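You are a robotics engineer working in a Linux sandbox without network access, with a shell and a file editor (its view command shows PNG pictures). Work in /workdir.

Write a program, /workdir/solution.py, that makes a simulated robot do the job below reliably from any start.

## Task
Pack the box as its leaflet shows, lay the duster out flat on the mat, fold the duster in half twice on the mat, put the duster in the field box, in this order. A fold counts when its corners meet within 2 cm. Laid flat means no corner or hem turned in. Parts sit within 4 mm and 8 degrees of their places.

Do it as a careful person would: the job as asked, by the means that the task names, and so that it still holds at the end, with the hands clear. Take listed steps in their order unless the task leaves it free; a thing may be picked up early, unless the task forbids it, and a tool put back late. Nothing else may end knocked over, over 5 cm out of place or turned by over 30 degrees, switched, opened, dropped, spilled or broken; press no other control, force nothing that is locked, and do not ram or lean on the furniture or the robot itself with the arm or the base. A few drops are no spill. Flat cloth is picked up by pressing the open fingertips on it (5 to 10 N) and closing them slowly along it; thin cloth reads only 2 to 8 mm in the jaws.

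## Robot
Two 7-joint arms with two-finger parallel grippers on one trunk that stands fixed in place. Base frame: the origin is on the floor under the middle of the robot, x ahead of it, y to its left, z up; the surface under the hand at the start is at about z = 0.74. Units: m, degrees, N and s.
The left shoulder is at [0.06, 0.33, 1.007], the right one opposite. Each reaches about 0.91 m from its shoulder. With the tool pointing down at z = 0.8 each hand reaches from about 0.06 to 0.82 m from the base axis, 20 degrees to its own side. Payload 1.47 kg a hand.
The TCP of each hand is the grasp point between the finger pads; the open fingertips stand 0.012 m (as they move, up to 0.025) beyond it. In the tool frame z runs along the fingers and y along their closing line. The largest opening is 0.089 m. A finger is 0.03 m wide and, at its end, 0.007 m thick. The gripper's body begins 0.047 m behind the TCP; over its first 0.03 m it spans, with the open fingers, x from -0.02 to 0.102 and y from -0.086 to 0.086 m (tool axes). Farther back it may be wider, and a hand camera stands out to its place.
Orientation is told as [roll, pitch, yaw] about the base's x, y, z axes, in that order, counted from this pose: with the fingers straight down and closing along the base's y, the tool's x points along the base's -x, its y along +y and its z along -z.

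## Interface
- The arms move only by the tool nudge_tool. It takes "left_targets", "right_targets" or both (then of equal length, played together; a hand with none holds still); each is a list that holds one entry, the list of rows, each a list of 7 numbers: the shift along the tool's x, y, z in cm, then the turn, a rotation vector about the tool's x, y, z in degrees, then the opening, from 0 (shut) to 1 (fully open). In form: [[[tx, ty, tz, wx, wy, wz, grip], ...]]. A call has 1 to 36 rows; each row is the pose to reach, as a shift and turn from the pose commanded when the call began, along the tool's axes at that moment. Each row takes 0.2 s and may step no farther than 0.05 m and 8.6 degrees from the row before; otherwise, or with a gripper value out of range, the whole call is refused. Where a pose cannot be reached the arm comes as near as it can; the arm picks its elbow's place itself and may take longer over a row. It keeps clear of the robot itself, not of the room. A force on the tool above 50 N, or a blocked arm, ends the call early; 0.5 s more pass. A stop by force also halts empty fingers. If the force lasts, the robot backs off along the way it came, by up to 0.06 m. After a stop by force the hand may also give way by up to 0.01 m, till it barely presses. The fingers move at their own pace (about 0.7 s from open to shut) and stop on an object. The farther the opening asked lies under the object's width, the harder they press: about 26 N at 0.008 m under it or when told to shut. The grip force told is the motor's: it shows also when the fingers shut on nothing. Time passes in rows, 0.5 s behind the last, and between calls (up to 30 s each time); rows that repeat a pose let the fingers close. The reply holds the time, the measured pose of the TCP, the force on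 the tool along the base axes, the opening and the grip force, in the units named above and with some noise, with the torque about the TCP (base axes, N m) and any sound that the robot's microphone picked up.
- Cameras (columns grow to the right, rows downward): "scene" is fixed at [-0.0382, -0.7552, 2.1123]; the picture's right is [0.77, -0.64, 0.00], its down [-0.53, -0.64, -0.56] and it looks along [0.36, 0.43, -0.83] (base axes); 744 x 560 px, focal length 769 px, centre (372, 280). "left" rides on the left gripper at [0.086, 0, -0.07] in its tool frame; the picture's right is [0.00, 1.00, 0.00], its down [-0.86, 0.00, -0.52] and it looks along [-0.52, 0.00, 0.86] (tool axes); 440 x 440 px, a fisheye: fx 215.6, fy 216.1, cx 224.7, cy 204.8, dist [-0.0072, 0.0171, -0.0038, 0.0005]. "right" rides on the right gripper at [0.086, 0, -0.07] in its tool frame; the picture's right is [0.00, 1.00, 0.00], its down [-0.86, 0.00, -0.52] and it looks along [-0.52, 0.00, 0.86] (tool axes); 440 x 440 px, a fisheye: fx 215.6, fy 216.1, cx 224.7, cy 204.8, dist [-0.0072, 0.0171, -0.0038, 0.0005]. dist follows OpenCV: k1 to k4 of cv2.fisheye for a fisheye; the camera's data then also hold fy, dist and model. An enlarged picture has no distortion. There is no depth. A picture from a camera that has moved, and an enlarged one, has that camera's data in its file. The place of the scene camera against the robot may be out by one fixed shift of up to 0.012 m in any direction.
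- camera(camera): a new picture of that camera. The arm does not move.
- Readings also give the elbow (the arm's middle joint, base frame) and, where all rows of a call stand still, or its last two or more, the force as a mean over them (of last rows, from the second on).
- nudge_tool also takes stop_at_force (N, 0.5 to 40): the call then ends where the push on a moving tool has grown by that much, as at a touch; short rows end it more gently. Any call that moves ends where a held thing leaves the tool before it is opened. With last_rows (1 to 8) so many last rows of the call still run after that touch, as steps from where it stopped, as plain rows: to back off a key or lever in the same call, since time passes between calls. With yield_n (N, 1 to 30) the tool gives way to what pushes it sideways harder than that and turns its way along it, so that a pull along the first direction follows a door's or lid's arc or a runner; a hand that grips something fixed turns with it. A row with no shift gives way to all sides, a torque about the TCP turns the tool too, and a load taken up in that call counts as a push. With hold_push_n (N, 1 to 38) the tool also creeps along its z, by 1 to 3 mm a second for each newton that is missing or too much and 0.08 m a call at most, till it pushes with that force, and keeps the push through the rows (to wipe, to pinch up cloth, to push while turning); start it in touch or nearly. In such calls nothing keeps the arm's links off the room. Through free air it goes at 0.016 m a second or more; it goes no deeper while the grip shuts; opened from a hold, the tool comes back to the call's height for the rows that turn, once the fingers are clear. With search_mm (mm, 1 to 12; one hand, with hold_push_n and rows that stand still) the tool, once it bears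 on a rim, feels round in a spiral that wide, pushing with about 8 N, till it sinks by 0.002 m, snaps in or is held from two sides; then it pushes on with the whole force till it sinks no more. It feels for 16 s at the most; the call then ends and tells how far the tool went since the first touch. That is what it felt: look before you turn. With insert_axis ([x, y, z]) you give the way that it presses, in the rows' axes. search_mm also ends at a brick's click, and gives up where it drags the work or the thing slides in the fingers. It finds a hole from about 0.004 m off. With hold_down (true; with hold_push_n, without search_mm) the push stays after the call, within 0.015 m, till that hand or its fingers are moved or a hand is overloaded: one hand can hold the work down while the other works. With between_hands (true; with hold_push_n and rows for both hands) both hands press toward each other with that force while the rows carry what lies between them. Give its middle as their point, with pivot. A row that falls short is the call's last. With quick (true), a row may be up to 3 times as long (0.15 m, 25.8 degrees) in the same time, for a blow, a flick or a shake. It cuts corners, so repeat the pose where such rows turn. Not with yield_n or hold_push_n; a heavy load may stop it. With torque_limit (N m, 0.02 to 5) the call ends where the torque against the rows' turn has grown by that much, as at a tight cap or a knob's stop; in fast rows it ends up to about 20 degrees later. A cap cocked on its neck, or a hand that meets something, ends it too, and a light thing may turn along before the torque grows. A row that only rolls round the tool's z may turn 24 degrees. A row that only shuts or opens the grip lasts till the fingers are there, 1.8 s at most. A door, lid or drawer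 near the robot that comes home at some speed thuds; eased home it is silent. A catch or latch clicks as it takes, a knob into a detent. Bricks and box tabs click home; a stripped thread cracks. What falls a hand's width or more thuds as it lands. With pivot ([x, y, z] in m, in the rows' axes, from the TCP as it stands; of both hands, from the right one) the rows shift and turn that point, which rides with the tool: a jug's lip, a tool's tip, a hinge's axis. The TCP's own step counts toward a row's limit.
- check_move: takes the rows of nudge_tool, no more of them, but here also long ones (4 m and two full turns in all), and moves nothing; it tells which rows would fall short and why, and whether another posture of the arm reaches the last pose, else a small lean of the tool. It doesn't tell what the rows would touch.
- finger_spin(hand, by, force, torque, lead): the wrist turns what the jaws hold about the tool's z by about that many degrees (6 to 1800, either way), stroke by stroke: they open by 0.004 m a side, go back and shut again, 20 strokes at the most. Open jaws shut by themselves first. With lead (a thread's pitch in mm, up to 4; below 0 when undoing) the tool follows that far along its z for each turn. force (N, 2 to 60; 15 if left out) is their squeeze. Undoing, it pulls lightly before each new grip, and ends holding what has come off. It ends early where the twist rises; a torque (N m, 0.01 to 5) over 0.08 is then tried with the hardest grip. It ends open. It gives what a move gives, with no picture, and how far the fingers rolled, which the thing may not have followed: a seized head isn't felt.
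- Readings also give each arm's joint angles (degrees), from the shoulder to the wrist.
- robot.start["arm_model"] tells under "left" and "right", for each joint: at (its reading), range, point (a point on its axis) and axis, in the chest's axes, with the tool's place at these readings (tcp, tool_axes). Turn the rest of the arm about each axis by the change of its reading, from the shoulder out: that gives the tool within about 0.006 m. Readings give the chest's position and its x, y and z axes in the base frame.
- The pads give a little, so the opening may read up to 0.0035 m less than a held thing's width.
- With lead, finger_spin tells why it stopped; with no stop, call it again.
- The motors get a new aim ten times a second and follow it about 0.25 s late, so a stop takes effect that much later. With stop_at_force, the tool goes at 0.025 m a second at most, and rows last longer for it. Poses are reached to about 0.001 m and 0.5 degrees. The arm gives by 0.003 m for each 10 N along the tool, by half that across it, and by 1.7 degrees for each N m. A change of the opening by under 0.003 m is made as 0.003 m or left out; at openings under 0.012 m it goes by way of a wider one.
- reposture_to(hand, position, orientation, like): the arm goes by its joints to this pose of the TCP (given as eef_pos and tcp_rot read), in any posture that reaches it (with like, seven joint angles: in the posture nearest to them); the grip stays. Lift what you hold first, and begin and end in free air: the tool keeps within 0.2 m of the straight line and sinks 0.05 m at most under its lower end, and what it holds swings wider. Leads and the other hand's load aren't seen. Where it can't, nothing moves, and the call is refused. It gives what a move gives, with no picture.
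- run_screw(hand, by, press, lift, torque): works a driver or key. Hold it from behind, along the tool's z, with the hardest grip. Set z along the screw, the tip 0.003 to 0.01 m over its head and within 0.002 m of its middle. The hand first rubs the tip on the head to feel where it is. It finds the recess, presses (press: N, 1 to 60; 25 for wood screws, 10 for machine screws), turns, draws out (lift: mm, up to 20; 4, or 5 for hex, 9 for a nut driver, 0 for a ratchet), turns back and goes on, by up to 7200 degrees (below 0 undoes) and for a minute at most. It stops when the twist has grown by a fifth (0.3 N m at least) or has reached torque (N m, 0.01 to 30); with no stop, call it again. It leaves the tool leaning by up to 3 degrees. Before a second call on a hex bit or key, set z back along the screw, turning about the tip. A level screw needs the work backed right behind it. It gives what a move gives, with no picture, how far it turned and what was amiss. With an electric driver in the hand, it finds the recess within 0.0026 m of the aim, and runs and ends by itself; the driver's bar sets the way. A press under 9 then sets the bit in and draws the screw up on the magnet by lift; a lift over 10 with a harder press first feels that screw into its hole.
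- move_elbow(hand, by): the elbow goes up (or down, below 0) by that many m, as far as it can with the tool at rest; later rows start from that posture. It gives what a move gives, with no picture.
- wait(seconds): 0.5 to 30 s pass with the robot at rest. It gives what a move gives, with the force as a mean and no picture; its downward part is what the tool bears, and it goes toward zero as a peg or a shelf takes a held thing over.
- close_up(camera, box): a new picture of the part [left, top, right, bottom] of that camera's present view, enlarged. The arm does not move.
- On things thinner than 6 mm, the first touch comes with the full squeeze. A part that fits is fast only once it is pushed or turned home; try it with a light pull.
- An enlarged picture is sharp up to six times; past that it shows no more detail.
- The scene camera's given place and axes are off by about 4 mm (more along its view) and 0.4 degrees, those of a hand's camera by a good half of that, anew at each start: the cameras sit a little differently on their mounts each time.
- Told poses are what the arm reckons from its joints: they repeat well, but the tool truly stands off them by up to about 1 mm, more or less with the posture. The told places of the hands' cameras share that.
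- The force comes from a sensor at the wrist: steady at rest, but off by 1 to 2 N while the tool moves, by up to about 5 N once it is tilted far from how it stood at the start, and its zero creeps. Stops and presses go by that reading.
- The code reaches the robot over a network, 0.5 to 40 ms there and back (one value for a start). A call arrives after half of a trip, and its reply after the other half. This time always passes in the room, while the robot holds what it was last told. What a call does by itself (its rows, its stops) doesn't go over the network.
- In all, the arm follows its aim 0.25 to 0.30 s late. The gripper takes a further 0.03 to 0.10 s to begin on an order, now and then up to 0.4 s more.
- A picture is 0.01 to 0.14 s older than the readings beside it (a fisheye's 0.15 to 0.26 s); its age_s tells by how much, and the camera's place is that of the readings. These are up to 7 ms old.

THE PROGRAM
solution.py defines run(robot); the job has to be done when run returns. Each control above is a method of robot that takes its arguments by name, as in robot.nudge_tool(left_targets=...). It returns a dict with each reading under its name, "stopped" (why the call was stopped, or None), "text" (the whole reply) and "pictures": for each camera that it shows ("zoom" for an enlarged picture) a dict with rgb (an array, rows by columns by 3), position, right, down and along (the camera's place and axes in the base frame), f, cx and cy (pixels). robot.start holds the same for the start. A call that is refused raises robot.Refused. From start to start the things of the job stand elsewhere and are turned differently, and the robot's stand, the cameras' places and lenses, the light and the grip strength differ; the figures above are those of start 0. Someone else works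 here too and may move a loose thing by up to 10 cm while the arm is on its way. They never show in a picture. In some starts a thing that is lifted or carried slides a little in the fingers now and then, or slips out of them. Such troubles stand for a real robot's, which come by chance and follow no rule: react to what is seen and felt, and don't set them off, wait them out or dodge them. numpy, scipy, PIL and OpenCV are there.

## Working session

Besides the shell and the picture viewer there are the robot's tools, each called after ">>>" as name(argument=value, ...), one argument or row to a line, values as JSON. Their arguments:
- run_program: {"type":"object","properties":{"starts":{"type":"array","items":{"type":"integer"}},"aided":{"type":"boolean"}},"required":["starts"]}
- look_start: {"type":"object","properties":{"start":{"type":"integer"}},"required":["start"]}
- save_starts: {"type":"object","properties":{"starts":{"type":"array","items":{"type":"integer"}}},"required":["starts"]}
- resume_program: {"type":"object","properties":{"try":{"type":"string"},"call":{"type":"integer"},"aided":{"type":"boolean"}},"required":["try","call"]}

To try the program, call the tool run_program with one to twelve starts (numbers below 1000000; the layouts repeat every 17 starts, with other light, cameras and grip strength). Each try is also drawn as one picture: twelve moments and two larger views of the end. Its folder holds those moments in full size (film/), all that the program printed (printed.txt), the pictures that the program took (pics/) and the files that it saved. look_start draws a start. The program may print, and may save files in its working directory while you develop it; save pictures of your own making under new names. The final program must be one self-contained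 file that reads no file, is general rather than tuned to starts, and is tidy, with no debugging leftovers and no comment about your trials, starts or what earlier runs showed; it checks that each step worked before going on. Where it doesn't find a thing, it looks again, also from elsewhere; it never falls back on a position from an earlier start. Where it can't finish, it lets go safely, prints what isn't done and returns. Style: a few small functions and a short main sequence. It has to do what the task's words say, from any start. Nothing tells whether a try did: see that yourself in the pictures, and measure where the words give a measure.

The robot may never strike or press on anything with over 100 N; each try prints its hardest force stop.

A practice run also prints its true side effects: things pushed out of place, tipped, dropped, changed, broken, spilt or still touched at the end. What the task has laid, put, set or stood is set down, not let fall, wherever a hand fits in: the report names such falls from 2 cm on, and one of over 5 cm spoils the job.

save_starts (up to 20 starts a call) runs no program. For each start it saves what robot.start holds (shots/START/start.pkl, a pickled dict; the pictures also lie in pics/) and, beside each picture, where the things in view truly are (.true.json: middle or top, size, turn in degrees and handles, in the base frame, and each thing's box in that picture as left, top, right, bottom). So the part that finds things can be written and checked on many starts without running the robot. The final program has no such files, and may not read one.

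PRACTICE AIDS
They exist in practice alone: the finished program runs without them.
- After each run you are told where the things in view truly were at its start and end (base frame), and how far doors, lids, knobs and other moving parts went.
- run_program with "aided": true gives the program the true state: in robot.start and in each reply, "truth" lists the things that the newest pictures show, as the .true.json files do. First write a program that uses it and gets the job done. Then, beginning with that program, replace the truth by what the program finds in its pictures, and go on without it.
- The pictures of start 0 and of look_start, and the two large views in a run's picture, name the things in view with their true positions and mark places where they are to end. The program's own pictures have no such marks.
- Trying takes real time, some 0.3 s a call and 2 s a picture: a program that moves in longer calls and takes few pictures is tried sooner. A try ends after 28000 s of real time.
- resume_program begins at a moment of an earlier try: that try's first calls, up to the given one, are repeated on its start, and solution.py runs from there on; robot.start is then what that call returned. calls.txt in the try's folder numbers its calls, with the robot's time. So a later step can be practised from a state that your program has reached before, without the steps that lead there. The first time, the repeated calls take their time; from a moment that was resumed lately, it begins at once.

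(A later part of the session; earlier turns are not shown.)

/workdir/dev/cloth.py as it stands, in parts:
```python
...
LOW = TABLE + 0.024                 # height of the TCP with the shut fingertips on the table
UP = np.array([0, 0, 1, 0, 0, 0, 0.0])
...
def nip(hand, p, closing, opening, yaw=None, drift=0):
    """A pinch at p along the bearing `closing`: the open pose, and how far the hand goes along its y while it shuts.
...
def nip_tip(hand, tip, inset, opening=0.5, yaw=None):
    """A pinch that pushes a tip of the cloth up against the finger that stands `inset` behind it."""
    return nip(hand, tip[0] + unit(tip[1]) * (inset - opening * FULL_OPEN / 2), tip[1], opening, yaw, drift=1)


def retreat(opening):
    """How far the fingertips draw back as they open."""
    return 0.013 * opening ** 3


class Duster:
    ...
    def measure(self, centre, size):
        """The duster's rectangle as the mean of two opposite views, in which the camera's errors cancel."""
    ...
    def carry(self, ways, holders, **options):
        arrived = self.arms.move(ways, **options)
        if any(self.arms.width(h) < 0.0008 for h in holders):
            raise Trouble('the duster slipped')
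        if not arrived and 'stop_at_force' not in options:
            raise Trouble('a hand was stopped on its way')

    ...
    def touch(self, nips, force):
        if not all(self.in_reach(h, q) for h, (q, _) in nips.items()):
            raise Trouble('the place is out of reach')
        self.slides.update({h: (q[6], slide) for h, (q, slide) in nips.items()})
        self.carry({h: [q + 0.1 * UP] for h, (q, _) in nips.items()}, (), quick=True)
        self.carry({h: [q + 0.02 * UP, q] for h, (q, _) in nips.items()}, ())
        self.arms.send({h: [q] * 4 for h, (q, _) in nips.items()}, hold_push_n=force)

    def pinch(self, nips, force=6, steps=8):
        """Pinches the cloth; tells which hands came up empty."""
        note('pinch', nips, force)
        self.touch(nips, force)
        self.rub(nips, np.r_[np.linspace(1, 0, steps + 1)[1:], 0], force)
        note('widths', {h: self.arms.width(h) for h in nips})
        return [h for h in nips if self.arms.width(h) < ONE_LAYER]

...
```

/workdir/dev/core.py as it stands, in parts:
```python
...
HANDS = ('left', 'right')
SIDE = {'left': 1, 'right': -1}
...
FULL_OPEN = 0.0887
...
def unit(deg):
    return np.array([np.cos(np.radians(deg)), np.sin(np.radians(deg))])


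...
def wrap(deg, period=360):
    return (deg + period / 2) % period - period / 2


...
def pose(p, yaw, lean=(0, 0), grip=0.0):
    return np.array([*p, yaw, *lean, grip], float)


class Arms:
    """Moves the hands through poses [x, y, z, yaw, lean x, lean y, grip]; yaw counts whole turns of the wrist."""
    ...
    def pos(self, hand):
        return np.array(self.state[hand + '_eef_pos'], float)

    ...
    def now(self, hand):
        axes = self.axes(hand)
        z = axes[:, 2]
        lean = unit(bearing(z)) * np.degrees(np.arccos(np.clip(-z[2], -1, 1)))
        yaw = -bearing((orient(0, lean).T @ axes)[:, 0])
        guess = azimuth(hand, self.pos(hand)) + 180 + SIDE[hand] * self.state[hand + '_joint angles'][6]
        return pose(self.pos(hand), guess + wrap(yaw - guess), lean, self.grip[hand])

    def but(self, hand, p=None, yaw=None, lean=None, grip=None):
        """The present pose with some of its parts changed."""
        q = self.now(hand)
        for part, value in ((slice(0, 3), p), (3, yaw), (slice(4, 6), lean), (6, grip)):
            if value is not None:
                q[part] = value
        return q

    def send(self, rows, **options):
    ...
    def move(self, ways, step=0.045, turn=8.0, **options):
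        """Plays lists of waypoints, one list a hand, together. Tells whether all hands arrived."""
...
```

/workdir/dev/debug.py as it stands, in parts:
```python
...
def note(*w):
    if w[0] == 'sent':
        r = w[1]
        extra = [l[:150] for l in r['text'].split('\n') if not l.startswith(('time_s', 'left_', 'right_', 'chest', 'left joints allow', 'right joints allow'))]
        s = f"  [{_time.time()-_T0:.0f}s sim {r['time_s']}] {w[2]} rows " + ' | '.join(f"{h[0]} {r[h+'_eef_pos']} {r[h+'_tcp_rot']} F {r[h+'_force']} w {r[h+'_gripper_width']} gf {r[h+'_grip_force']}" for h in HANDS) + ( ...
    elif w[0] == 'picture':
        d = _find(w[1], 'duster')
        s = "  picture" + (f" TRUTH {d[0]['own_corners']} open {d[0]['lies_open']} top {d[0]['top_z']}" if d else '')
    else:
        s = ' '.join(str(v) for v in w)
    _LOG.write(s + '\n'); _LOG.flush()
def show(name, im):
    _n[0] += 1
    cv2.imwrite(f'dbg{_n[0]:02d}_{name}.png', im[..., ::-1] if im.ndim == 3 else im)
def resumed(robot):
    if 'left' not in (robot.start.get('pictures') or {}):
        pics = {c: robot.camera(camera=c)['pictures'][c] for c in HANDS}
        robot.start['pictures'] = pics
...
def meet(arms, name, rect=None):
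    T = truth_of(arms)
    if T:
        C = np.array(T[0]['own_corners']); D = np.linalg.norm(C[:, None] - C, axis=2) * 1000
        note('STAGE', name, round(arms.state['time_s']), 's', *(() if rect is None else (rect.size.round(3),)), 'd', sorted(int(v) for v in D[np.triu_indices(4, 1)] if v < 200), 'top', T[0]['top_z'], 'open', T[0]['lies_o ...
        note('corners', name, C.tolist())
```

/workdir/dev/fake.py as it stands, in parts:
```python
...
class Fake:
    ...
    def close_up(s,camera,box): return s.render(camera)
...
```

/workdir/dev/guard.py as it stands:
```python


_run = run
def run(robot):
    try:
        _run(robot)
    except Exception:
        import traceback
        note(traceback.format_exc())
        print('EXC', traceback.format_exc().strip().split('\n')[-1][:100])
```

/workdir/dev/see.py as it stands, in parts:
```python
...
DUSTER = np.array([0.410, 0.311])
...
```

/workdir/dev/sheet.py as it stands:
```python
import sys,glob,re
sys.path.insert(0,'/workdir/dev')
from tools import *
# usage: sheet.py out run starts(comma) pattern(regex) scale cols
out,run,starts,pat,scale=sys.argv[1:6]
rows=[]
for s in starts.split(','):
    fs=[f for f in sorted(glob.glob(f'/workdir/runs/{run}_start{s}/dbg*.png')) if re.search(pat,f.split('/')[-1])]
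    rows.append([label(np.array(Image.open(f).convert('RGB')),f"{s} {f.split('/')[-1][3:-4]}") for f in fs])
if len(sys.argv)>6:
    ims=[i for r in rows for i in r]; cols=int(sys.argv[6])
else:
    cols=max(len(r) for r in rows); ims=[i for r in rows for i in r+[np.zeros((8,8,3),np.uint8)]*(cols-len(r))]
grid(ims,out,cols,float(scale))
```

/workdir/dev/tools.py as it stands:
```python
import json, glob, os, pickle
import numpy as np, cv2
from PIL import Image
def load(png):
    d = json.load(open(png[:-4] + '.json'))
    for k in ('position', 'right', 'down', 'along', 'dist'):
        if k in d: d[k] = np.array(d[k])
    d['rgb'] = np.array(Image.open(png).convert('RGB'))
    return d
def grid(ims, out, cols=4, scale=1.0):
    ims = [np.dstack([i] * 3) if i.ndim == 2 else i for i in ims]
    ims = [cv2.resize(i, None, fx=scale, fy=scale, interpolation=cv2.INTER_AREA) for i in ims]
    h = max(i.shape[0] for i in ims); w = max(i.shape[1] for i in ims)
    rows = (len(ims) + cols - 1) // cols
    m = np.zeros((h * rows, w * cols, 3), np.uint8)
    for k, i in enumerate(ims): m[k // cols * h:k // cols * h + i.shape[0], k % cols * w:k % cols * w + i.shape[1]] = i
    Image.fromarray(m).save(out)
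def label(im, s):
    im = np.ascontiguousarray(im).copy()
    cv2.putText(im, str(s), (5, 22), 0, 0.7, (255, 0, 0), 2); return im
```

View /workdir/tmp/m.png

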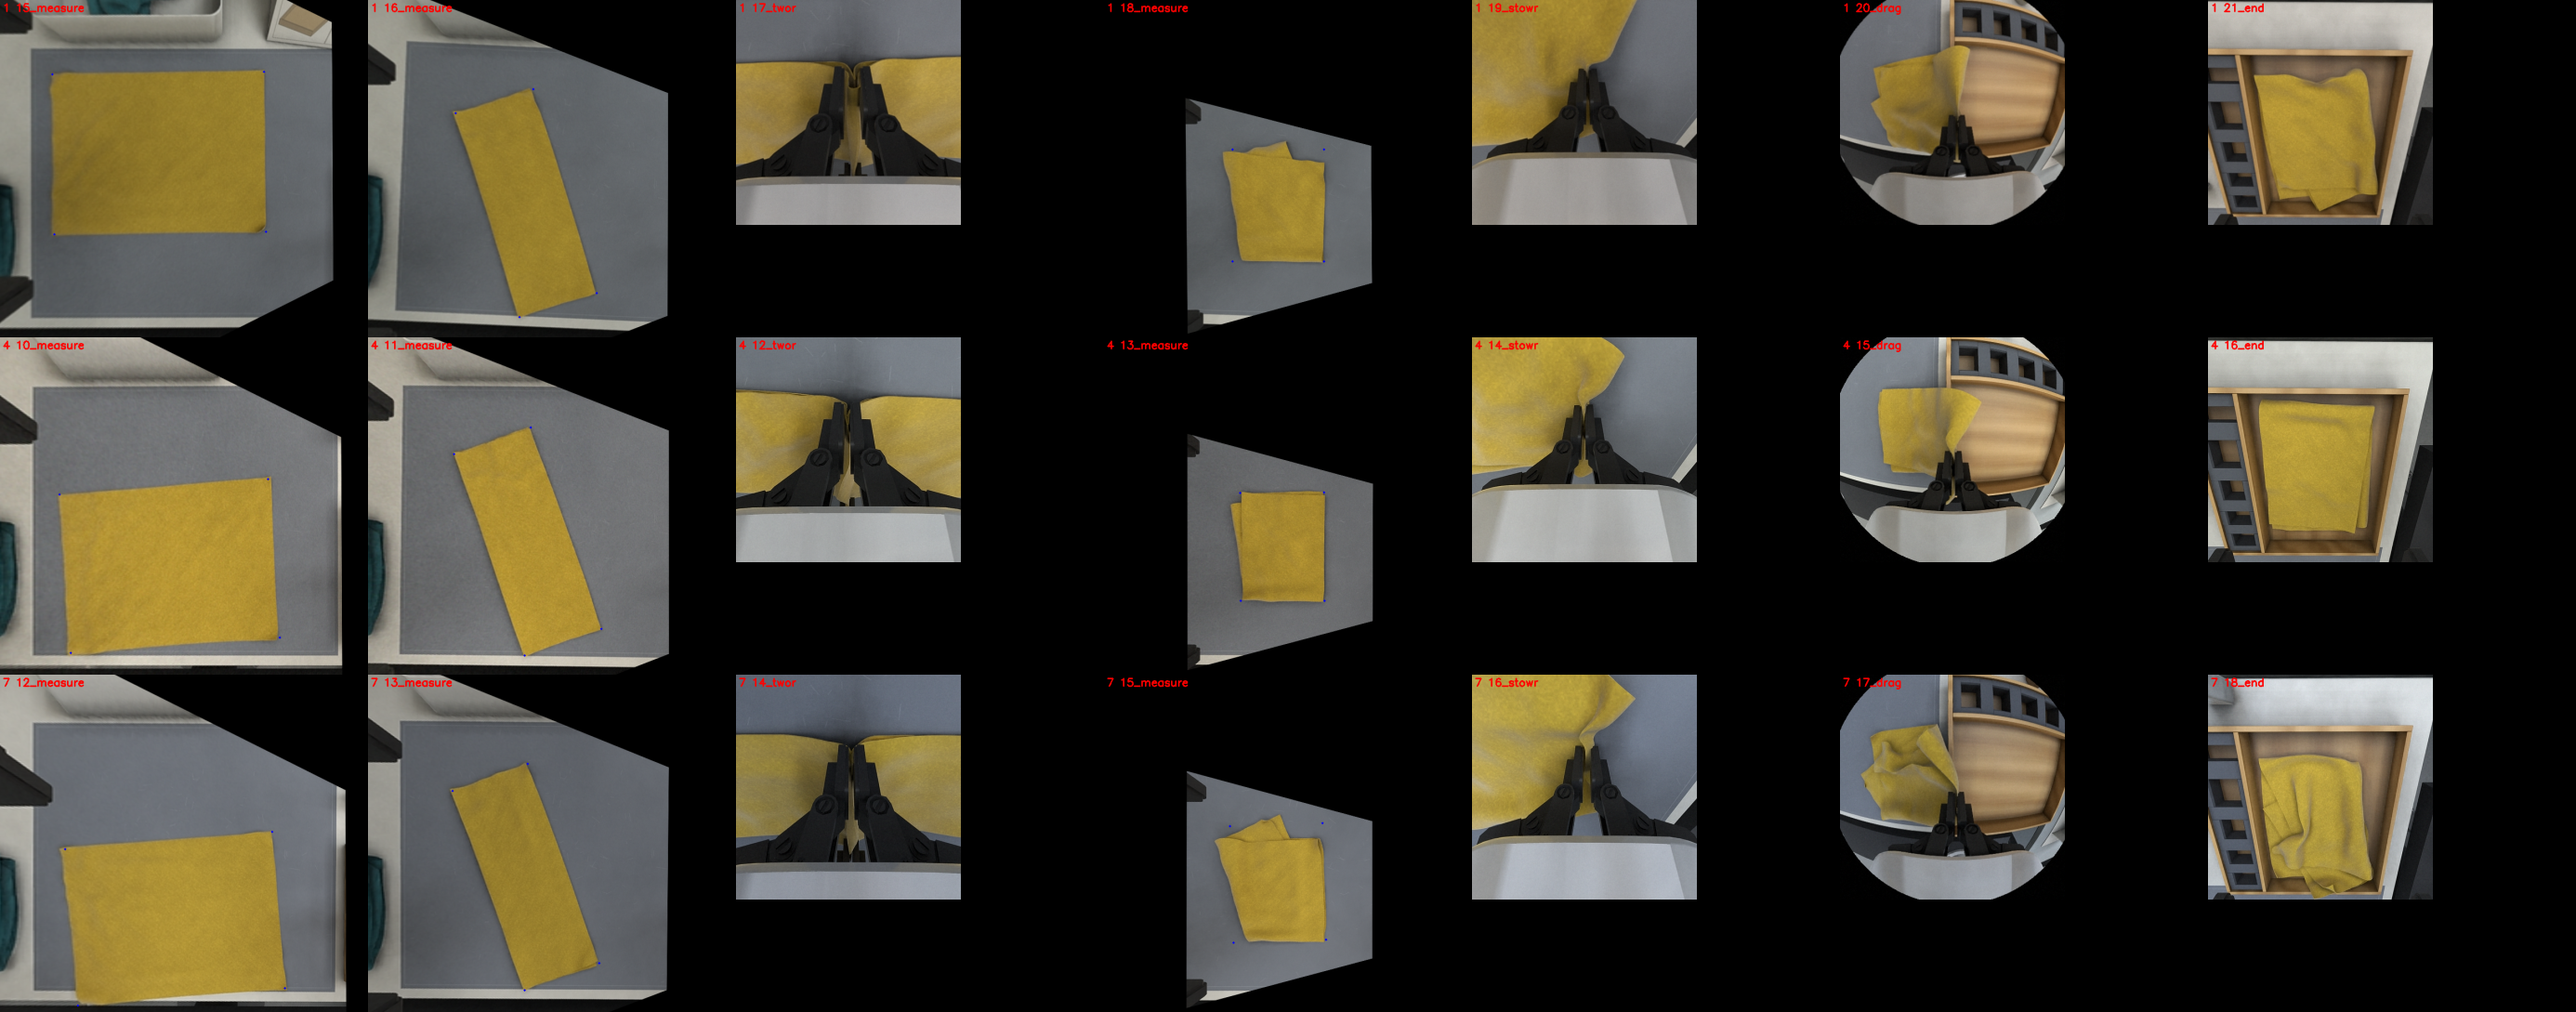

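```bash
cd /workdir && for s in 1 4 7; do echo == $s; awk '/^STAGE fold1/{f=1} f{print} /^STAGE fold2/{exit}' runs/020_start$s/log.txt | grep -vE "picture|corners|measure" | cut -c1-260; done; python3 dev/sheet.py tmp/m.png 020 1,4,7 'two' 1.5 3
```

```text
== 1
STAGE fold1 234 s [0.419 0.158] d [4, 9] top 0.753 open 0.52
pinch {'left': (array([  0.42 ,   0.14 ,   0.768, 289.383,   0.   ,   0.   ,   0.6  ]), np.float64(-0.0)), 'right': (array([  0.468,   0.006,   0.768, 109.383,   0.   ,   0.   ,   0.6  ]), np.float64(0.0))} 5
  [1299s sim 237.2] 9 rows l [0.4234, 0.1219, 0.9125] [-0.1, 0.0, -106.8] F [-0.1, -0.3, -0.2] w 0.0598 gf 0.0 | r [0.4601, -0.0603, 0.8945] [0.1, 0.3, 122.0] F [-0.2, 0.2, 0.1] w 0.0595 gf 0.0
  [1301s sim 238.4] 2 rows l [0.4207, 0.14, 0.8679] [0.2, 0.2, -70.6] F [0.0, -0.5, -0.1] w 0.0527 gf 0.1 | r [0.4675, 0.0058, 0.8673] [0.2, -0.1, 109.2] F [0.0, 0.1, 0.1] w 0.0537 gf 0.1
  [1304s sim 239.5] 3 rows l [0.421, 0.1399, 0.7677] [0.0, 0.1, -70.6] F [0.4, 0.2, 0.2] w 0.0527 gf 0.0 | r [0.4673, 0.0065, 0.7684] [0.0, 0.0, 109.7] F [0.2, 0.5, 0.1] w 0.0537 gf 0.1
  [1314s sim 240.9] 4 rows l [0.4203, 0.14, 0.764] [0.1, -0.1, -70.6] F [-0.7, 1.0, 6.0] w 0.053 gf 0.9 | r [0.4684, 0.0059, 0.7645] [0.0, -0.1, 109.2] F [-1.8, -1.0, 6.1] w 0.0541 gf 1.3
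  [1391s sim 249.8] 13 rows l [0.4219, 0.1383, 0.7668] [0.0, -0.5, -70.6] F [1.7, -1.9, 4.5] w 0.0068 gf 6.1 | r [0.4683, 0.0076, 0.7676] [0.0, 0.0, 109.2] F [-0.8, 0.9, 4.0] w 0.0109 gf 21.8
widths {'left': 0.0068, 'right': 0.0109}
  [1398s sim 250.6] 1 rows l [0.4194, 0.1396, 0.7888] [-0.2, -0.2, -70.6] F [0.9, -2.5, 0.4] w 0.0054 gf 3.2 | r [0.4671, 0.007, 0.7895] [0.1, 0.0, 109.2] F [-0.8, 2.0, -0.2] w 0.0109 gf 21.9
widths {'left': 0.0054, 'right': 0.0109}
  [1421s sim 253.6] 12 rows l [0.5989, 0.1005, 0.9699] [-0.2, -0.1, -90.2] F [-0.4, -2.6, -0.1] w 0.0051 gf 3.7 | r [0.5997, -0.0419, 0.9697] [0.2, -0.3, 90.1] F [-0.3, 3.5, 0.1] w 0.0112 gf 22.2
  [1447s sim 257.1] 15 rows l [0.3452, 0.101, 0.7716] [0.8, -0.3, -89.8] F [1.9, -3.2, 5.4] w 0.0075 gf 8.1 | r [0.3425, -0.0435, 0.7684] [-0.5, 0.1, 89.9] F [0.0, 3.9, 0.3] w 0.0112 gf 21.8
  [1456s sim 258.9] 1 rows l [0.346, 0.1003, 0.773] [1.0, -0.5, -89.7] F [-0.4, 0.0, 0.1] w 0.0224 gf 0.1 | r [0.3413, -0.0437, 0.7681] [-0.4, 0.2, 89.8] F [-0.3, 0.0, 0.4] w 0.0258 gf 0.1
  [1461s sim 260.1] 3 rows l [0.3433, 0.1027, 0.8571] [0.5, 0.4, -89.7] F [-0.2, 0.3, -0.2] w 0.0224 gf 0.0 | r [0.3416, -0.0437, 0.8575] [-0.6, 0.1, 89.8] F [0.0, 0.4, 0.3] w 0.0258 gf 0.1
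  [1464s sim 262.5] 5 rows l [0.4205, 0.0705, 1.0043] [-0.2, 0.0, -90.1] F [-0.1, -0.1, -0.2] w 0.0887 gf 0.0 | r [0.4212, -0.3556, 1.02] [0.2, -0.1, -180.0] F [-0.3, 0.3, 0.1] w 0.0887 gf 0.1
  [1469s sim 265.0] 9 rows l [0.4197, -0.0019, 1.005] [0.1, -0.1, 107.6] F [-0.1, -0.3, -0.1] w 0.0887 gf 0.0 | r [0.4202, -0.3552, 1.0199] [0.2, -0.1, -180.0] F [-0.2, 0.3, 0.1] w 0.0887 gf 0.0
  [1471s sim 265.7] 1 rows l [0.4201, -0.0092, 1.0036] [-0.2, 0.2, 90.3] F [0.3, 0.0, -0.1] w 0.0887 gf 0.0 | r [0.4197, -0.356, 1.0202] [-0.3, 0.1, -180.0] F [-0.3, 0.3, 0.0] w 0.0887 gf 0.0
STAGE fold2 266 s [0.219 0.177] d [18, 53, 86, 86, 91, 91] top 0.774 open 0.29
== 4
STAGE fold1 159 s [0.418 0.157] d [5, 9] top 0.752 open 0.51
pinch {'left': (array([  0.419,   0.137,   0.768, 290.045,   0.   ,   0.   ,   0.6  ]), np.float64(-0.0)), 'right': (array([  0.468,   0.005,   0.768, 110.045,   0.   ,   0.   ,   0.6  ]), np.float64(0.0))} 5
  [936s sim 161.6] 9 rows l [0.4226, 0.1194, 0.911] [0.1, 0.1, -106.4] F [-0.3, 0.1, -0.2] w 0.0596 gf 0.2 | r [0.459, -0.0612, 0.8946] [0.1, 0.0, 122.6] F [0.2, -0.8, 0.2] w 0.06 gf 0.1
  [938s sim 162.6] 2 rows l [0.4191, 0.1375, 0.8683] [-0.2, 0.2, -69.7] F [-0.2, -0.6, 0.1] w 0.0536 gf 0.1 | r [0.4672, 0.0051, 0.8678] [0.1, 0.0, 110.3] F [0.1, -0.5, 0.6] w 0.0532 gf 0.1
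  [943s sim 163.7] 3 rows l [0.4203, 0.1368, 0.768] [-0.2, -0.1, -69.9] F [0.0, 0.0, -0.3] w 0.0536 gf 0.0 | r [0.468, 0.0035, 0.7686] [-0.1, -0.2, 109.9] F [0.0, -0.2, 0.7] w 0.0532 gf 0.0
  [956s sim 165.6] 4 rows l [0.4189, 0.136, 0.7644] [0.0, -0.1, -70.2] F [-1.6, 1.1, 7.3] w 0.0508 gf 2.1 | r [0.4673, 0.0055, 0.7652] [-0.1, 0.1, 110.1] F [-0.2, -0.4, 4.1] w 0.0536 gf 0.6
  [1095s sim 175.8] 13 rows l [0.4196, 0.1357, 0.7672] [0.6, -0.3, -70.0] F [-0.3, -1.8, 4.6] w 0.0048 gf 3.3 | r [0.4679, 0.0067, 0.7709] [-0.5, 0.0, 110.3] F [0.8, 0.5, 4.7] w 0.0068 gf 27.6
widths {'left': 0.0048, 'right': 0.0068}
  [1113s sim 177.1] 1 rows l [0.4186, 0.1369, 0.79] [0.5, -0.2, -69.9] F [0.0, -0.6, -0.2] w 0.0032 gf 28.0 | r [0.4668, 0.0049, 0.793] [-0.1, 0.1, 110.3] F [-0.3, 0.3, 0.5] w 0.0044 gf 27.7
widths {'left': 0.0032, 'right': 0.0044}
  [1160s sim 181.0] 12 rows l [0.6006, 0.1015, 0.9692] [-0.3, 0.2, -90.1] F [-0.2, -1.3, -0.4] w 0.0032 gf 28.4 | r [0.5997, -0.0411, 0.969] [0.2, 0.2, 90.0] F [-0.1, 0.9, 0.6] w 0.0044 gf 27.7
  [1197s sim 184.5] 15 rows l [0.3411, 0.1019, 0.7691] [0.4, -0.3, -90.0] F [1.1, -0.3, 2.9] w 0.0032 gf 28.2 | r [0.3463, -0.0391, 0.7755] [-1.6, -0.7, 89.7] F [4.8, -0.3, 15.7] w 0.006 gf 27.3
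  [1226s sim 187.2] 1 rows l [0.3397, 0.1022, 0.7685] [-0.1, 0.0, -90.0] F [-1.1, -0.2, 2.6] w 0.018 gf 0.0 | r [0.3489, -0.0392, 0.7786] [-2.1, -1.2, 89.4] F [-0.3, -0.2, 0.6] w 0.0216 gf 0.1
  [1235s sim 189.1] 3 rows l [0.3398, 0.1014, 0.8586] [0.1, -0.1, -90.0] F [-0.3, -0.1, -0.1] w 0.0184 gf 0.0 | r [0.3442, -0.0395, 0.8579] [-0.5, 0.0, 89.9] F [-0.1, -0.4, 0.5] w 0.0216 gf 0.0
  [1239s sim 191.5] 5 rows l [0.4199, 0.0711, 1.0037] [0.0, -0.4, -89.9] F [-0.3, -0.2, -0.1] w 0.0888 gf 0.1 | r [0.421, -0.3544, 1.02] [-0.1, -0.3, 179.9] F [-0.2, -0.5, 0.5] w 0.0888 gf 0.0
  [1246s sim 194.8] 9 rows l [0.42, -0.0025, 1.0043] [0.0, -0.3, 107.8] F [-0.1, -0.2, 0.0] w 0.0888 gf 0.0 | r [0.4198, -0.3574, 1.0201] [-0.1, -0.3, 179.9] F [-0.1, -0.1, 0.4] w 0.0888 gf 0.1
  [1247s sim 195.6] 1 rows l [0.4198, -0.0104, 1.0045] [-0.3, 0.0, 89.9] F [-0.1, 0.2, -0.4] w 0.0888 gf 0.1 | r [0.4197, -0.3561, 1.0202] [0.2, 0.1, -179.6] F [-0.2, -0.2, 0.5] w 0.0888 gf 0.0
STAGE fold2 196 s [0.211 0.167] d [11, 18, 21, 23, 36, 40] top 0.765 open 0.28
== 7
STAGE fold1 180 s [0.414 0.154] d [5, 10] top 0.753 open 0.51
pinch {'left': (array([  0.422,   0.138,   0.768, 289.819,   0.   ,   0.   ,   0.6  ]), np.float64(-0.0)), 'right': (array([  0.469,   0.008,   0.768, 109.819,   0.   ,   0.   ,   0.6  ]), np.float64(0.0))} 5
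  [1113s sim 183.4] 9 rows l [0.4236, 0.1198, 0.9109] [-0.1, -0.3, -106.1] F [-0.4, 0.6, 0.3] w 0.0592 gf 0.0 | r [0.4599, -0.0577, 0.8954] [0.0, 0.1, 122.6] F [0.0, 0.2, 0.4] w 0.0595 gf 0.1
  [1117s sim 184.6] 2 rows l [0.4225, 0.1376, 0.8677] [0.0, 0.3, -70.4] F [0.0, 0.0, 0.4] w 0.0527 gf 0.1 | r [0.4689, 0.0078, 0.868] [0.0, -0.1, 109.9] F [-0.2, 0.4, -0.1] w 0.0537 gf 0.0
  [1126s sim 186.6] 3 rows l [0.4223, 0.1375, 0.7686] [0.0, -0.2, -70.0] F [-0.4, 0.4, 0.3] w 0.0527 gf 0.1 | r [0.4692, 0.0073, 0.768] [-0.1, -0.1, 109.9] F [0.2, 0.5, 0.4] w 0.0537 gf 0.2
  [1135s sim 187.9] 4 rows l [0.4219, 0.1371, 0.7642] [0.2, 0.1, -70.6] F [-1.6, 0.9, 5.7] w 0.053 gf 0.7 | r [0.4687, 0.0091, 0.7647] [-0.1, -0.2, 109.9] F [-1.1, -1.2, 5.6] w 0.0541 gf 1.0
  [1210s sim 196.7] 13 rows l [0.423, 0.136, 0.7667] [0.4, -0.5, -70.3] F [0.3, -1.5, 5.9] w 0.0031 gf 28.1 | r [0.4691, 0.0101, 0.7679] [-0.3, 0.1, 109.8] F [0.7, 1.4, 4.9] w 0.0041 gf 4.5
widths {'left': 0.0031, 'right': 0.0041}
  [1219s sim 197.5] 1 rows l [0.4217, 0.1366, 0.7891] [0.2, -0.2, -70.3] F [0.1, -1.4, 0.0] w 0.0031 gf 28.0 | r [0.4678, 0.0093, 0.7899] [-0.1, 0.2, 109.9] F [-0.7, 1.9, 0.5] w 0.0037 gf 3.3
widths {'left': 0.0031, 'right': 0.0037}
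  [1251s sim 200.7] 12 rows l [0.6005, 0.0988, 0.9679] [-0.3, 0.4, -89.9] F [-0.5, -1.3, 0.3] w 0.0031 gf 27.7 | r [0.5995, -0.0399, 0.9686] [0.2, -0.1, 90.0] F [0.0, 1.7, 0.2] w 0.0024 gf 28.4
  [1295s sim 204.3] 15 rows l [0.3413, 0.0985, 0.7709] [0.6, -0.4, -90.2] F [0.4, -1.2, 3.3] w 0.0037 gf 27.5 | r [0.3419, -0.0368, 0.7705] [-0.5, -0.2, 89.9] F [1.2, 2.8, 3.1] w 0.0024 gf 27.7
  [1306s sim 205.8] 1 rows l [0.3414, 0.0985, 0.7707] [0.3, -0.3, -90.3] F [-0.5, 0.3, 0.5] w 0.0184 gf 0.0 | r [0.341, -0.039, 0.7688] [-0.3, 0.3, 90.0] F [0.1, 0.0, 0.3] w 0.0177 gf 0.0
  [1314s sim 207.1] 3 rows l [0.3406, 0.0993, 0.8595] [0.4, -0.4, -90.2] F [-0.4, 0.0, -0.2] w 0.0184 gf 0.0 | r [0.3418, -0.0389, 0.8583] [-0.3, 0.2, 90.0] F [0.1, -0.2, 0.3] w 0.0177 gf 0.1
  [1317s sim 208.7] 5 rows l [0.4209, 0.0703, 1.0034] [0.0, 0.0, -89.8] F [-0.1, 0.0, 0.0] w 0.0887 gf 0.0 | r [0.4183, -0.3572, 1.0193] [-0.6, -0.2, 179.9] F [0.3, 0.2, 0.5] w 0.0887 gf 0.1
  [1323s sim 211.3] 9 rows l [0.4198, -0.0025, 1.0039] [0.0, -0.3, 107.8] F [-0.2, -0.3, 0.5] w 0.0887 gf 0.0 | r [0.4204, -0.3558, 1.0207] [0.4, 0.0, 179.8] F [0.3, 0.1, 0.4] w 0.0887 gf 0.1
  [1325s sim 212.2] 1 rows l [0.4196, -0.0106, 1.0049] [0.1, -0.1, 89.9] F [-0.1, 0.3, 0.3] w 0.0887 gf 0.1 | r [0.4195, -0.3558, 1.0199] [0.4, 0.0, 179.8] F [0.0, 0.1, 0.5] w 0.0887 gf 0.0
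STAGE fold2 212 s [0.231 0.171] d [5, 35, 91, 96, 108, 113] top 0.771 open 0.3
```

View /workdir/tmp/m.png

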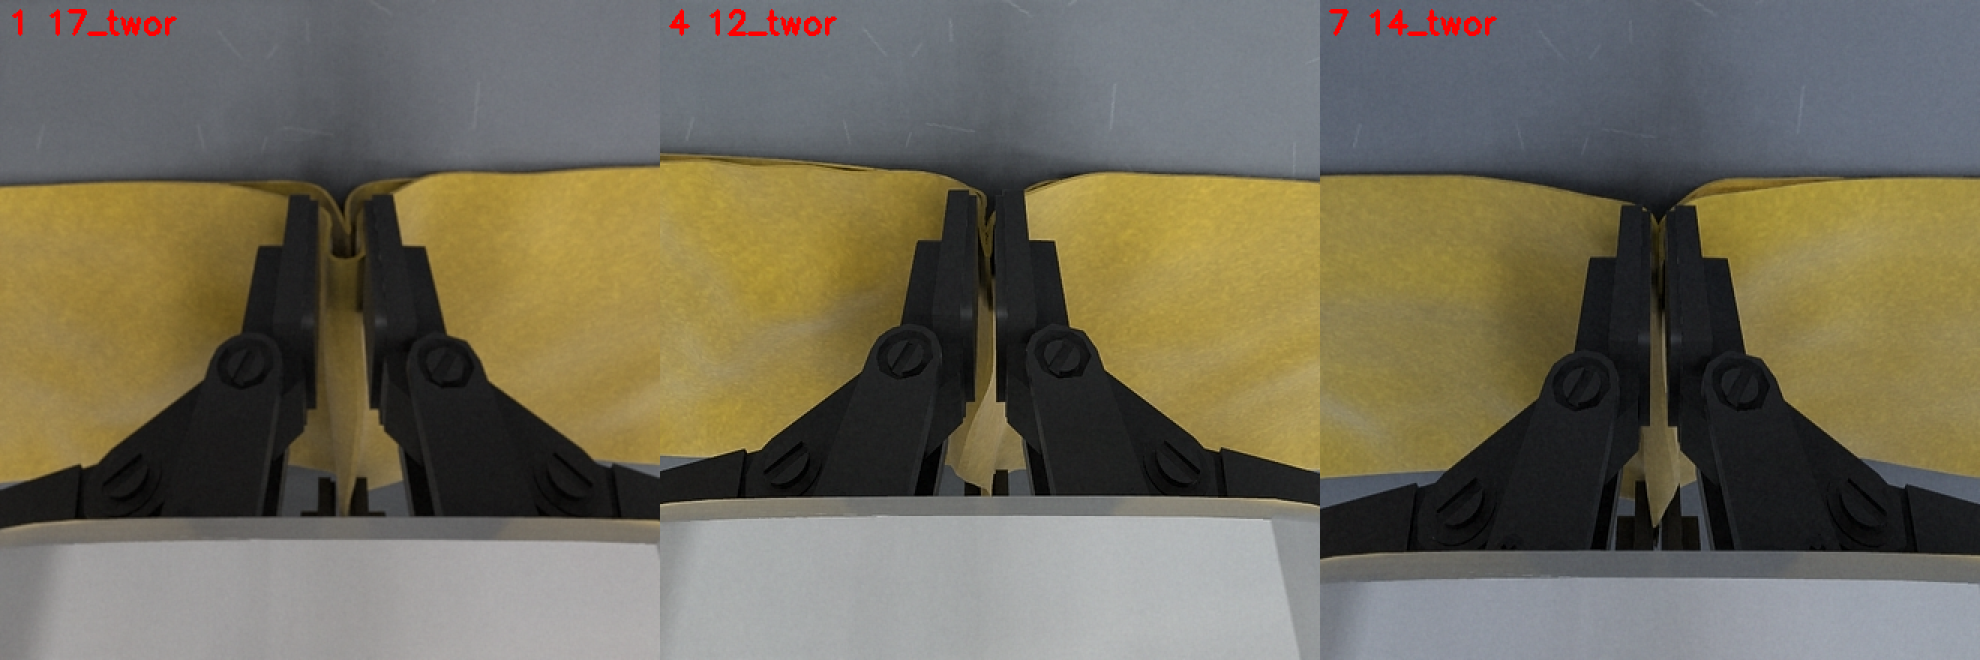

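```bash
cd /workdir && awk '$2>155 && $2<164' runs/020_start4/calls.txt; awk '$2>176 && $2<185' runs/020_start7/calls.txt;  awk '$2>230 && $2<239' runs/020_start1/calls.txt
python3 - <<'E'
import re
s=open('dev/debug.py').read()
s=s.replace("""w {r[h+'_gripper_width']} gf {r[h+'_grip_force']}\"""","""w {r[h+'_gripper_width']} e {np.round(r[h+'_elbow'],2).tolist()}\"""")
open('dev/debug.py','w').write(s)
E
grep -n "_elbow" dev/debug.py | cut -c1-200
cat > dev/x1.py <<'E'


def side(arms, name):
    ims = []
    for h in HANDS:
        reply = arms.robot.close_up(camera=h, box=[135, 130, 315, 310])
        ims.append(reply['pictures']['zoom']['rgb'])
    note('picture', reply)
    show(name, np.hstack(ims))


def run(robot):
    resumed(robot)
    arms = Arms(robot)
    d = Duster(arms, [0.482, 0.024])
    rect = d.measure(np.array([0.44, 0.073]), DUSTER * [1, 0.51])
    along = wrap(rect.angle, 180)
    u, v = unit(along), unit(along + 90)
    L, W = rect.size
    depth = 0.035
    hems = {h: rect.centre - L / 2 * u + SIDE[h] * (W / 2 - 0.011) * v for h in HANDS}
    yaws = {h: along + 180 + 90 * SIDE[h] for h in HANDS}
    empty = d.pinch({h: nip_tip(h, (hems[h], along), depth, 0.5, yaws[h]) for h in HANDS}, 5)
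    side(arms, 'pinched')
    q = {h: arms.now(h) for h in HANDS}
    run = L - 2 * depth
    def at(s, z):
        return {h: pose([*(q[h][:2] + s * run * u), LOW + z], q[h][3]) for h in HANDS}
    def go(legs, **k):
        ps = [at(*l) for l in legs]
        d.carry({h: [p[h] for p in ps] for h in HANDS}, HANDS, **k)
    go([(0.03, 0.04), (0.25, 0.11), (0.5, 0.14)], step=0.025)
    side(arms, 'apex')
    go([(0.75, 0.09), (0.95, 0.03), (1, 0.012)], step=0.025)
    side(arms, 'down')
    arms.send({h: [arms.but(h, [*arms.pos(h)[:2], LOW + 0.008])] * 4 for h in HANDS}, hold_push_n=3)
    arms.send({h: [arms.now(h) + [*(u * 0.6 * t * FULL_OPEN / 2), -retreat(0.6 * t), 0, 0, 0, 0.6 * t] for t in np.r_[np.linspace(0.25, 1, 8), 1]] for h in HANDS}, hold_push_n=3)
    side(arms, 'opened')
    arms.move({h: [arms.now(h) + 0.05 * UP] for h in HANDS})
    side(arms, 'lifted')
    meet(arms, 'lifted')
    arms.move({h: [arms.now(h) + 0.05 * UP] for h in HANDS})
    r2 = d.measure(rect.centre + 0.1 * u, DUSTER * 0.51)
    meet(arms, 'fold2', r2)
    ends = {h: rect.centre + (L / 2 - 0.07) * u + SIDE[h] * (W / 2 - 0.011) * v for h in HANDS}
    d.touch({h: nip(h, ends[h], along, 0, yaws[h]) for h in HANDS}, 4)
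    arms.send({h: [arms.now(h) + [*(u * 0.045 * t), -retreat(t), 0, 0, 0, t] for t in np.r_[np.linspace(0.15, 1, 13), 1]] for h in HANDS}, hold_push_n=4)
    arms.move({h: [arms.now(h) + 0.05 * UP] for h in HANDS})
    side(arms, 'ironed')
    arms.move({h: [arms.now(h) + 0.05 * UP] for h in HANDS})
    r2 = d.measure(rect.centre + 0.1 * u, DUSTER * 0.51)
    meet(arms, 'ironed', r2)
E
cat > dev/mk.sh <<'E'
cd /workdir; cat dev/core.py dev/debug.py dev/see.py dev/cloth.py dev/$1 dev/guard.py > solution.py; python3 -m py_compile solution.py
E
bash dev/mk.sh x1.py
```

```text
80 155.8 s nudge_tool
81 155.8 s close_up
82 158.3 s nudge_tool
83 159.0 s nudge_tool
84 159.0 s close_up
85 159.2 s close_up
86 161.6 s nudge_tool
87 162.6 s nudge_tool
88 163.7 s nudge_tool
92 176.2 s nudge_tool
93 176.2 s close_up
94 179.6 s nudge_tool
95 180.3 s nudge_tool
96 180.4 s close_up
97 180.6 s close_up
98 183.4 s nudge_tool
99 184.6 s nudge_tool
118 230.3 s nudge_tool
119 230.3 s close_up
120 233.0 s nudge_tool
121 233.7 s nudge_tool
122 233.7 s close_up
123 233.9 s close_up
124 237.2 s nudge_tool
125 238.4 s nudge_tool
15:        s = f"  [{_time.time()-_T0:.0f}s sim {r['time_s']}] {w[2]} rows " + ' | '.join(f"{h[0]} {r[h+'_eef_pos']} {r[h+'_tcp_rot']} F {r[h+'_force']} w {r[h+'_gripper_width']} e {np.round(r[h+'_elb
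```

>>> resume_program(
  try="020_start4",
  call=83,
  aided=true,
)

```text
start 4: the program ran to its end; ended at 209 s after 49 calls; force stops 0; side effects: none; picture: runs/021_start4/film.png
truly, at the start (base frame, m): flight pack middle [0.573, -0.399, 0.795], turned -76.0 degrees; flight pack middle [0.629, -0.392, 0.795], turned -90.0 degrees; glue bottle middle [0.649, -0.498, 0.791], turned 60.0 degrees; propeller tube middle [0.657, -0.307, 0.807], turned -171.0 degrees; cell checker middle [0.582, -0.488, 0.778], turned 131.0 degrees; duster middle [0.688, 0.021, 0.763], its own corners [[0.624, 0.107, 0.741], [0.597, 0.017, 0.748], [0.799, -0.068, 0.741], [0.64, 0.078, 0.784]], 18% lying open; mat top [0.482, 0.024, 0.74], turned -90.0 degrees; field box top [0.343, -0.421, 0.746], turned -90.0 degrees; field box middle [0.375, -0.421, 0.763], turned -90.0 degrees; field box leaflet middle [0.861, -0.318, 0.873], turned -95.0 degrees; teal t-shirt middle [0.881, 0.114, 0.779], its own corners (two of the hem, then the upper outer ends) [[0.8, 0.119, 0.746], [0.876, 0.137, 0.745], [0.897, 0.015, 0.745], [0.82, 0.187, 0.747]], the middle of its top edge [0.973, 0.061, 0.746], 17% lying open; laundry tub middle [0.872, 0.104, 0.782], turned -90.0 degrees; folded teal t-shirt middle [0.378, 0.461, 0.771], turned -89.0 degrees; folded teal t-shirt middle [0.376, 0.453, 0.75], turned -91.0 degrees
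truly, at the end (base frame, m): flight pack middle [0.573, -0.399, 0.795], turned -76.0 degrees; flight pack middle [0.629, -0.392, 0.795], turned -90.0 degrees; glue bottle middle [0.649, -0.498, 0.791], turned 60.0 degrees; propeller tube middle [0.657, -0.307, 0.807], turned -171.0 degrees; cell checker middle [0.582, -0.488, 0.778], turned 131.0 degrees; duster middle [0.563, 0.127, 0.745], its own corners [[0.687, 0.082, 0.742], [0.685, 0.078, 0.745], [0.696, 0.113, 0.741], [0.468, 0.163, 0.756]], 26% lying open; mat top [0.482, 0.024, 0.74], turned -90.0 degrees; field box top [0.343, -0.421, 0.746], turned -90.0 degrees; field box middle [0.375, -0.421, 0.763], turned -90.0 degrees; teal t-shirt middle [0.881, 0.114, 0.779], its own corners (two of the hem, then the upper outer ends) [[0.8, 0.119, 0.746], [0.876, 0.137, 0.745], [0.897, 0.015, 0.745], [0.82, 0.187, 0.747]], the middle of its top edge [0.973, 0.061, 0.746], 17% lying open; laundry tub middle [0.872, 0.104, 0.782], turned -90.0 degrees
```

```bash
cd /workdir && grep -vE "^measure" runs/021_start4/log.txt | cut -c1-250 | sed -n 6,60p; python3 dev/sheet.py tmp/m.png 021 4 '.' 0.7 3
```

```text
pinch {'left': (array([  0.238,   0.067,   0.768, 290.346,   0.   ,   0.   ,   0.5  ]), np.float64(0.022175)), 'right': (array([  0.284,  -0.06 ,   0.768, 110.346,   0.   ,   0.   ,   0.5  ]), np.float64(-0.022175))} 5
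  [716s sim 165.5] 4 rows l [0.2378, 0.0668, 0.8692] [-0.2, 0.3, -69.8] F [-0.1, -0.1, 0.0] w 0.0444 e [0.06, 0.4, 1.3] | r [0.2846, -0.0597, 0.8682] [-0.2, -0.1, 110.5] F [0.2, -0.4, 0.4] w 0.0448 e [0.08, -0.37, 1.3]
  [723s sim 167.4] 3 rows l [0.2367, 0.0672, 0.7679] [0.1, -0.2, -69.8] F [-0.3, -0.2, 0.1] w 0.0444 e [0.09, 0.3, 1.3] | r [0.2845, -0.0605, 0.7678] [0.1, -0.1, 110.4] F [0.1, -0.3, 0.6] w 0.0448 e [0.09, -0.27, 1.3]
  [730s sim 168.8] 4 rows l [0.2387, 0.0666, 0.7646] [0.4, -0.3, -69.7] F [-0.2, 1.4, 6.0] w 0.0448 e [0.09, 0.3, 1.3] | r [0.2859, -0.059, 0.7659] [-0.3, -0.1, 110.3] F [0.0, -1.1, 5.0] w 0.0452 e [0.1, -0.27, 1.3]
  [744s sim 171.1] 9 rows l [0.2587, 0.0726, 0.7667] [0.1, -0.3, -69.8] F [-2.3, -1.1, 7.0] w 0.0024 e [0.09, 0.29, 1.3] | r [0.3057, -0.0507, 0.7671] [-0.1, -0.2, 110.2] F [-1.9, 0.6, 4.7] w 0.002 e [0.1, -0.25, 1.29]
widths {'left': 0.0024, 'right': 0.002}
  picture TRUTH [[0.664, 0.075, 0.743], [0.66, 0.07, 0.746], [0.307, -0.056, 0.749], [0.283, -0.063, 0.741]] open 0.5 top 0.757
  [764s sim 173.9] 11 rows l [0.4216, 0.1354, 0.901] [-0.1, 0.2, -69.3] F [0.4, -2.4, 0.0] w 0.0024 e [0.09, 0.34, 1.3] | r [0.4683, 0.0104, 0.9023] [0.1, 0.4, 110.3] F [-0.6, 2.2, 0.2] w 0.002 e [0.13, -0.21, 1.27]
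  picture TRUTH [[0.664, 0.075, 0.743], [0.66, 0.07, 0.746], [0.47, 0.005, 0.884], [0.354, 0.116, 0.741]] open 0.33 top 0.892
  [784s sim 176.4] 9 rows l [0.5839, 0.1929, 0.7758] [0.0, 0.2, -69.8] F [-0.1, -1.5, 0.5] w 0.0024 e [0.22, 0.21, 1.22] | r [0.631, 0.0686, 0.7749] [0.2, 0.0, 110.1] F [-0.5, 0.5, 0.3] w 0.002 e [0.26, -0.13, 1.1]
  picture TRUTH [[0.664, 0.075, 0.743], [0.661, 0.07, 0.746], [0.633, 0.063, 0.756], [0.443, 0.146, 0.767]] open 0.26 top 0.774
  [798s sim 177.8] 4 rows l [0.5839, 0.1931, 0.7703] [0.0, 0.2, -69.9] F [0.6, -0.9, 3.2] w 0.0024 e [0.22, 0.2, 1.22] | r [0.6307, 0.0689, 0.7696] [0.1, -0.1, 110.2] F [-0.3, 0.5, 1.6] w 0.002 e [0.26, -0.13, 1.09]
  [819s sim 180.1] 9 rows l [0.6084, 0.2019, 0.7664] [-0.3, 0.0, -69.9] F [-1.0, -0.8, 2.3] w 0.054 e [0.24, 0.21, 1.21] | r [0.6551, 0.0778, 0.7662] [0.2, -0.1, 110.2] F [-0.7, -1.3, 3.0] w 0.0532 e [0.3, -0.15, 1.03]
  picture TRUTH [[0.665, 0.076, 0.741], [0.661, 0.072, 0.744], [0.639, 0.068, 0.751], [0.441, 0.149, 0.759]] open 0.26 top 0.768
  [829s sim 181.9] 2 rows l [0.6079, 0.2019, 0.8159] [-0.2, 0.0, -69.9] F [-0.2, -0.2, 0.1] w 0.0536 e [0.22, 0.22, 1.23] | r [0.6552, 0.0791, 0.8153] [0.0, -0.1, 110.1] F [-0.2, -0.3, 0.3] w 0.0532 e [0.3, -0.16, 1.04]
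  picture TRUTH [[0.665, 0.076, 0.742], [0.661, 0.071, 0.745], [0.643, 0.069, 0.758], [0.436, 0.149, 0.751]] open 0.26 top 0.763
STAGE lifted 182 s d [7, 22, 28] top 0.763 open 0.26
corners lifted [[0.665, 0.076, 0.742], [0.661, 0.071, 0.745], [0.643, 0.069, 0.758], [0.436, 0.149, 0.751]]
  [834s sim 183.0] 2 rows l [0.6073, 0.2014, 0.8658] [-0.2, 0.0, -69.9] F [-0.1, -0.3, -0.2] w 0.0536 e [0.21, 0.23, 1.24] | r [0.6533, 0.0774, 0.8397] [0.0, -0.1, 110.1] F [-0.3, -0.1, 0.6] w 0.0532 e [0.3, -0.16, 1.05]
  NOTE ['right hand out of reach, approached as far as the arm can: row 2 (row 2: joint 3 at its end (1 is at the shoulder); short by 0.025 m and 0.0 degrees)']
short {'left': (array([  0.607,   0.201,   0.866, 290.1  ,  -0.188,  -0.069,   0.6  ]), array([  0.608,   0.202,   0.866, 290.1  ,  -0.188,  -0.069,   0.6  ])), 'right': (array([  0.653,   0.077,   0.84 , 110.1  ,  -0.034,   0.094,   0.6  ]), array([
  [839s sim 185.7] 6 rows l [0.5381, 0.1457, 1.0051] [0.2, 0.3, -90.1] F [-0.1, -0.1, -0.2] w 0.0888 e [0.13, 0.28, 1.29] | r [0.4195, -0.3559, 1.0191] [-0.3, 0.1, 180.0] F [-0.1, -0.6, 0.5] w 0.0884 e [0.01, -0.47, 1.26]
  picture TRUTH [[0.665, 0.076, 0.742], [0.661, 0.071, 0.745], [0.643, 0.069, 0.758], [0.436, 0.149, 0.751]] open 0.26 top 0.763
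  [843s sim 188.1] 9 rows l [0.5386, 0.0754, 1.0042] [0.0, 0.1, 108.0] F [0.0, 0.2, 0.1] w 0.0888 e [0.15, 0.26, 1.28] | r [0.4209, -0.3556, 1.0206] [0.0, 0.0, 179.9] F [-0.2, -0.3, 0.5] w 0.0884 e [0.01, -0.47, 1.27]
  [845s sim 189.1] 1 rows l [0.5382, 0.0656, 1.0045] [-0.1, 0.1, 90.0] F [-0.2, 0.0, 0.0] w 0.0888 e [0.16, 0.26, 1.28] | r [0.4194, -0.356, 1.0206] [0.0, 0.0, 179.9] F [-0.2, -0.3, 0.5] w 0.0884 e [0.01, -0.47, 1.27]
  picture TRUTH [[0.665, 0.076, 0.742], [0.661, 0.071, 0.745], [0.643, 0.069, 0.758], [0.436, 0.149, 0.751]] open 0.26 top 0.763
STAGE fold2 189 s [0.207 0.163] d [7, 22, 28] top 0.763 open 0.26
corners fold2 [[0.665, 0.076, 0.742], [0.661, 0.071, 0.745], [0.643, 0.069, 0.758], [0.436, 0.149, 0.751]]
  [851s sim 191.6] 9 rows l [0.5477, 0.1614, 0.8926] [-0.2, 0.1, -106.0] F [0.4, -0.3, -0.2] w 0.0168 e [0.16, 0.25, 1.27] | r [0.5646, -0.0196, 0.8935] [0.4, 0.2, 123.0] F [0.2, -0.4, 0.7] w 0.0159 e [0.18, -0.17, 1.23]
  [854s sim 193.4] 2 rows l [0.5513, 0.1838, 0.8684] [-0.1, 0.0, -69.7] F [-0.1, -0.1, -0.1] w 0.0 e [0.16, 0.24, 1.27] | r [0.5967, 0.0562, 0.8691] [0.0, 0.0, 110.4] F [0.0, -0.2, 0.6] w 0.0 e [0.22, -0.13, 1.17]
  [864s sim 195.4] 3 rows l [0.5506, 0.183, 0.7693] [0.0, -0.1, -69.7] F [-0.1, -0.4, 3.1] w 0.0 e [0.2, 0.2, 1.24] | r [0.5986, 0.0566, 0.7681] [0.0, -0.1, 110.4] F [-0.8, -0.7, 3.4] w 0.0 e [0.23, -0.12, 1.13]
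  [874s sim 196.8] 4 rows l [0.5508, 0.1829, 0.7691] [-0.1, -0.1, -69.7] F [-0.7, -0.4, 4.4] w 0.0 e [0.2, 0.2, 1.24] | r [0.5982, 0.0565, 0.7681] [-0.2, -0.1, 110.3] F [0.7, -0.4, 3.5] w 0.0 e [0.23, -0.12, 1.13]
  [898s sim 200.1] 14 rows l [0.5924, 0.1993, 0.7576] [-0.1, 0.0, -69.5] F [-0.9, -0.6, 2.6] w 0.0892 e [0.23, 0.2, 1.21] | r [0.6393, 0.072, 0.7561] [0.0, 0.2, 110.4] F [-0.2, -0.2, 3.8] w 0.0888 e [0.27, -0.13, 1.07]
  [906s sim 201.1] 2 rows l [0.592, 0.199, 0.8056] [0.0, 0.0, -69.4] F [-0.1, -0.1, -0.4] w 0.0888 e [0.21, 0.21, 1.23] | r [0.6388, 0.0722, 0.8044] [-0.2, 0.2, 110.4] F [-0.4, 0.0, 0.2] w 0.0888 e [0.26, -0.13, 1.09]
  picture TRUTH [[0.687, 0.082, 0.742], [0.685, 0.078, 0.745], [0.696, 0.113, 0.741], [0.468, 0.163, 0.756]] open 0.26 top 0.759
  [912s sim 202.3] 2 rows l [0.5925, 0.1991, 0.8566] [0.0, 0.0, -69.4] F [-0.3, -0.2, -0.1] w 0.0888 e [0.2, 0.22, 1.25] | r [0.6393, 0.0721, 0.8553] [-0.2, 0.2, 110.4] F [-0.2, -0.2, 0.5] w 0.0888 e [0.27, -0.14, 1.1]
  [917s sim 205.1] 6 rows l [0.5377, 0.1466, 1.0038] [-0.1, 0.0, -90.2] F [-0.3, -0.2, -0.2] w 0.0888 e [0.13, 0.28, 1.29] | r [0.4216, -0.3572, 1.02] [-0.2, -0.2, -179.8] F [-0.3, -0.3, 0.3] w 0.0888 e [0.01, -0.48, 1.26]
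  picture TRUTH [[0.687, 0.082, 0.742], [0.685, 0.078, 0.745], [0.696, 0.113, 0.741], [0.468, 0.163, 0.756]] open 0.26 top 0.759
  [923s sim 208.3] 9 rows l [0.538, 0.0743, 1.0046] [-0.2, -0.1, 108.0] F [-0.2, -0.1, 0.0] w 0.0888 e [0.15, 0.26, 1.28] | r [0.4194, -0.3552, 1.0203] [0.1, 0.2, -179.8] F [-0.2, -0.4, 0.3] w 0.0888 e [0.01, -0.48, 1.26]
  [924s sim 209.1] 1 rows l [0.5379, 0.0668, 1.0047] [0.0, 0.0, 89.9] F [-0.1, -0.1, -0.2] w 0.0888 e [0.16, 0.26, 1.28] | r [0.4204, -0.356, 1.0202] [0.1, 0.2, 179.7] F [-0.2, -0.2, 0.2] w 0.0888 e [0.01, -0.48, 1.26]
  picture TRUTH [[0.687, 0.082, 0.742], [0.685, 0.078, 0.745], [0.696, 0.113, 0.741], [0.468, 0.163, 0.756]] open 0.26 top 0.759
STAGE ironed 209 s [0.212 0.161] d [5, 32, 36] top 0.759 open 0.26
corners ironed [[0.687, 0.082, 0.742], [0.685, 0.078, 0.745], [0.696, 0.113, 0.741], [0.468, 0.163, 0.756]]
```

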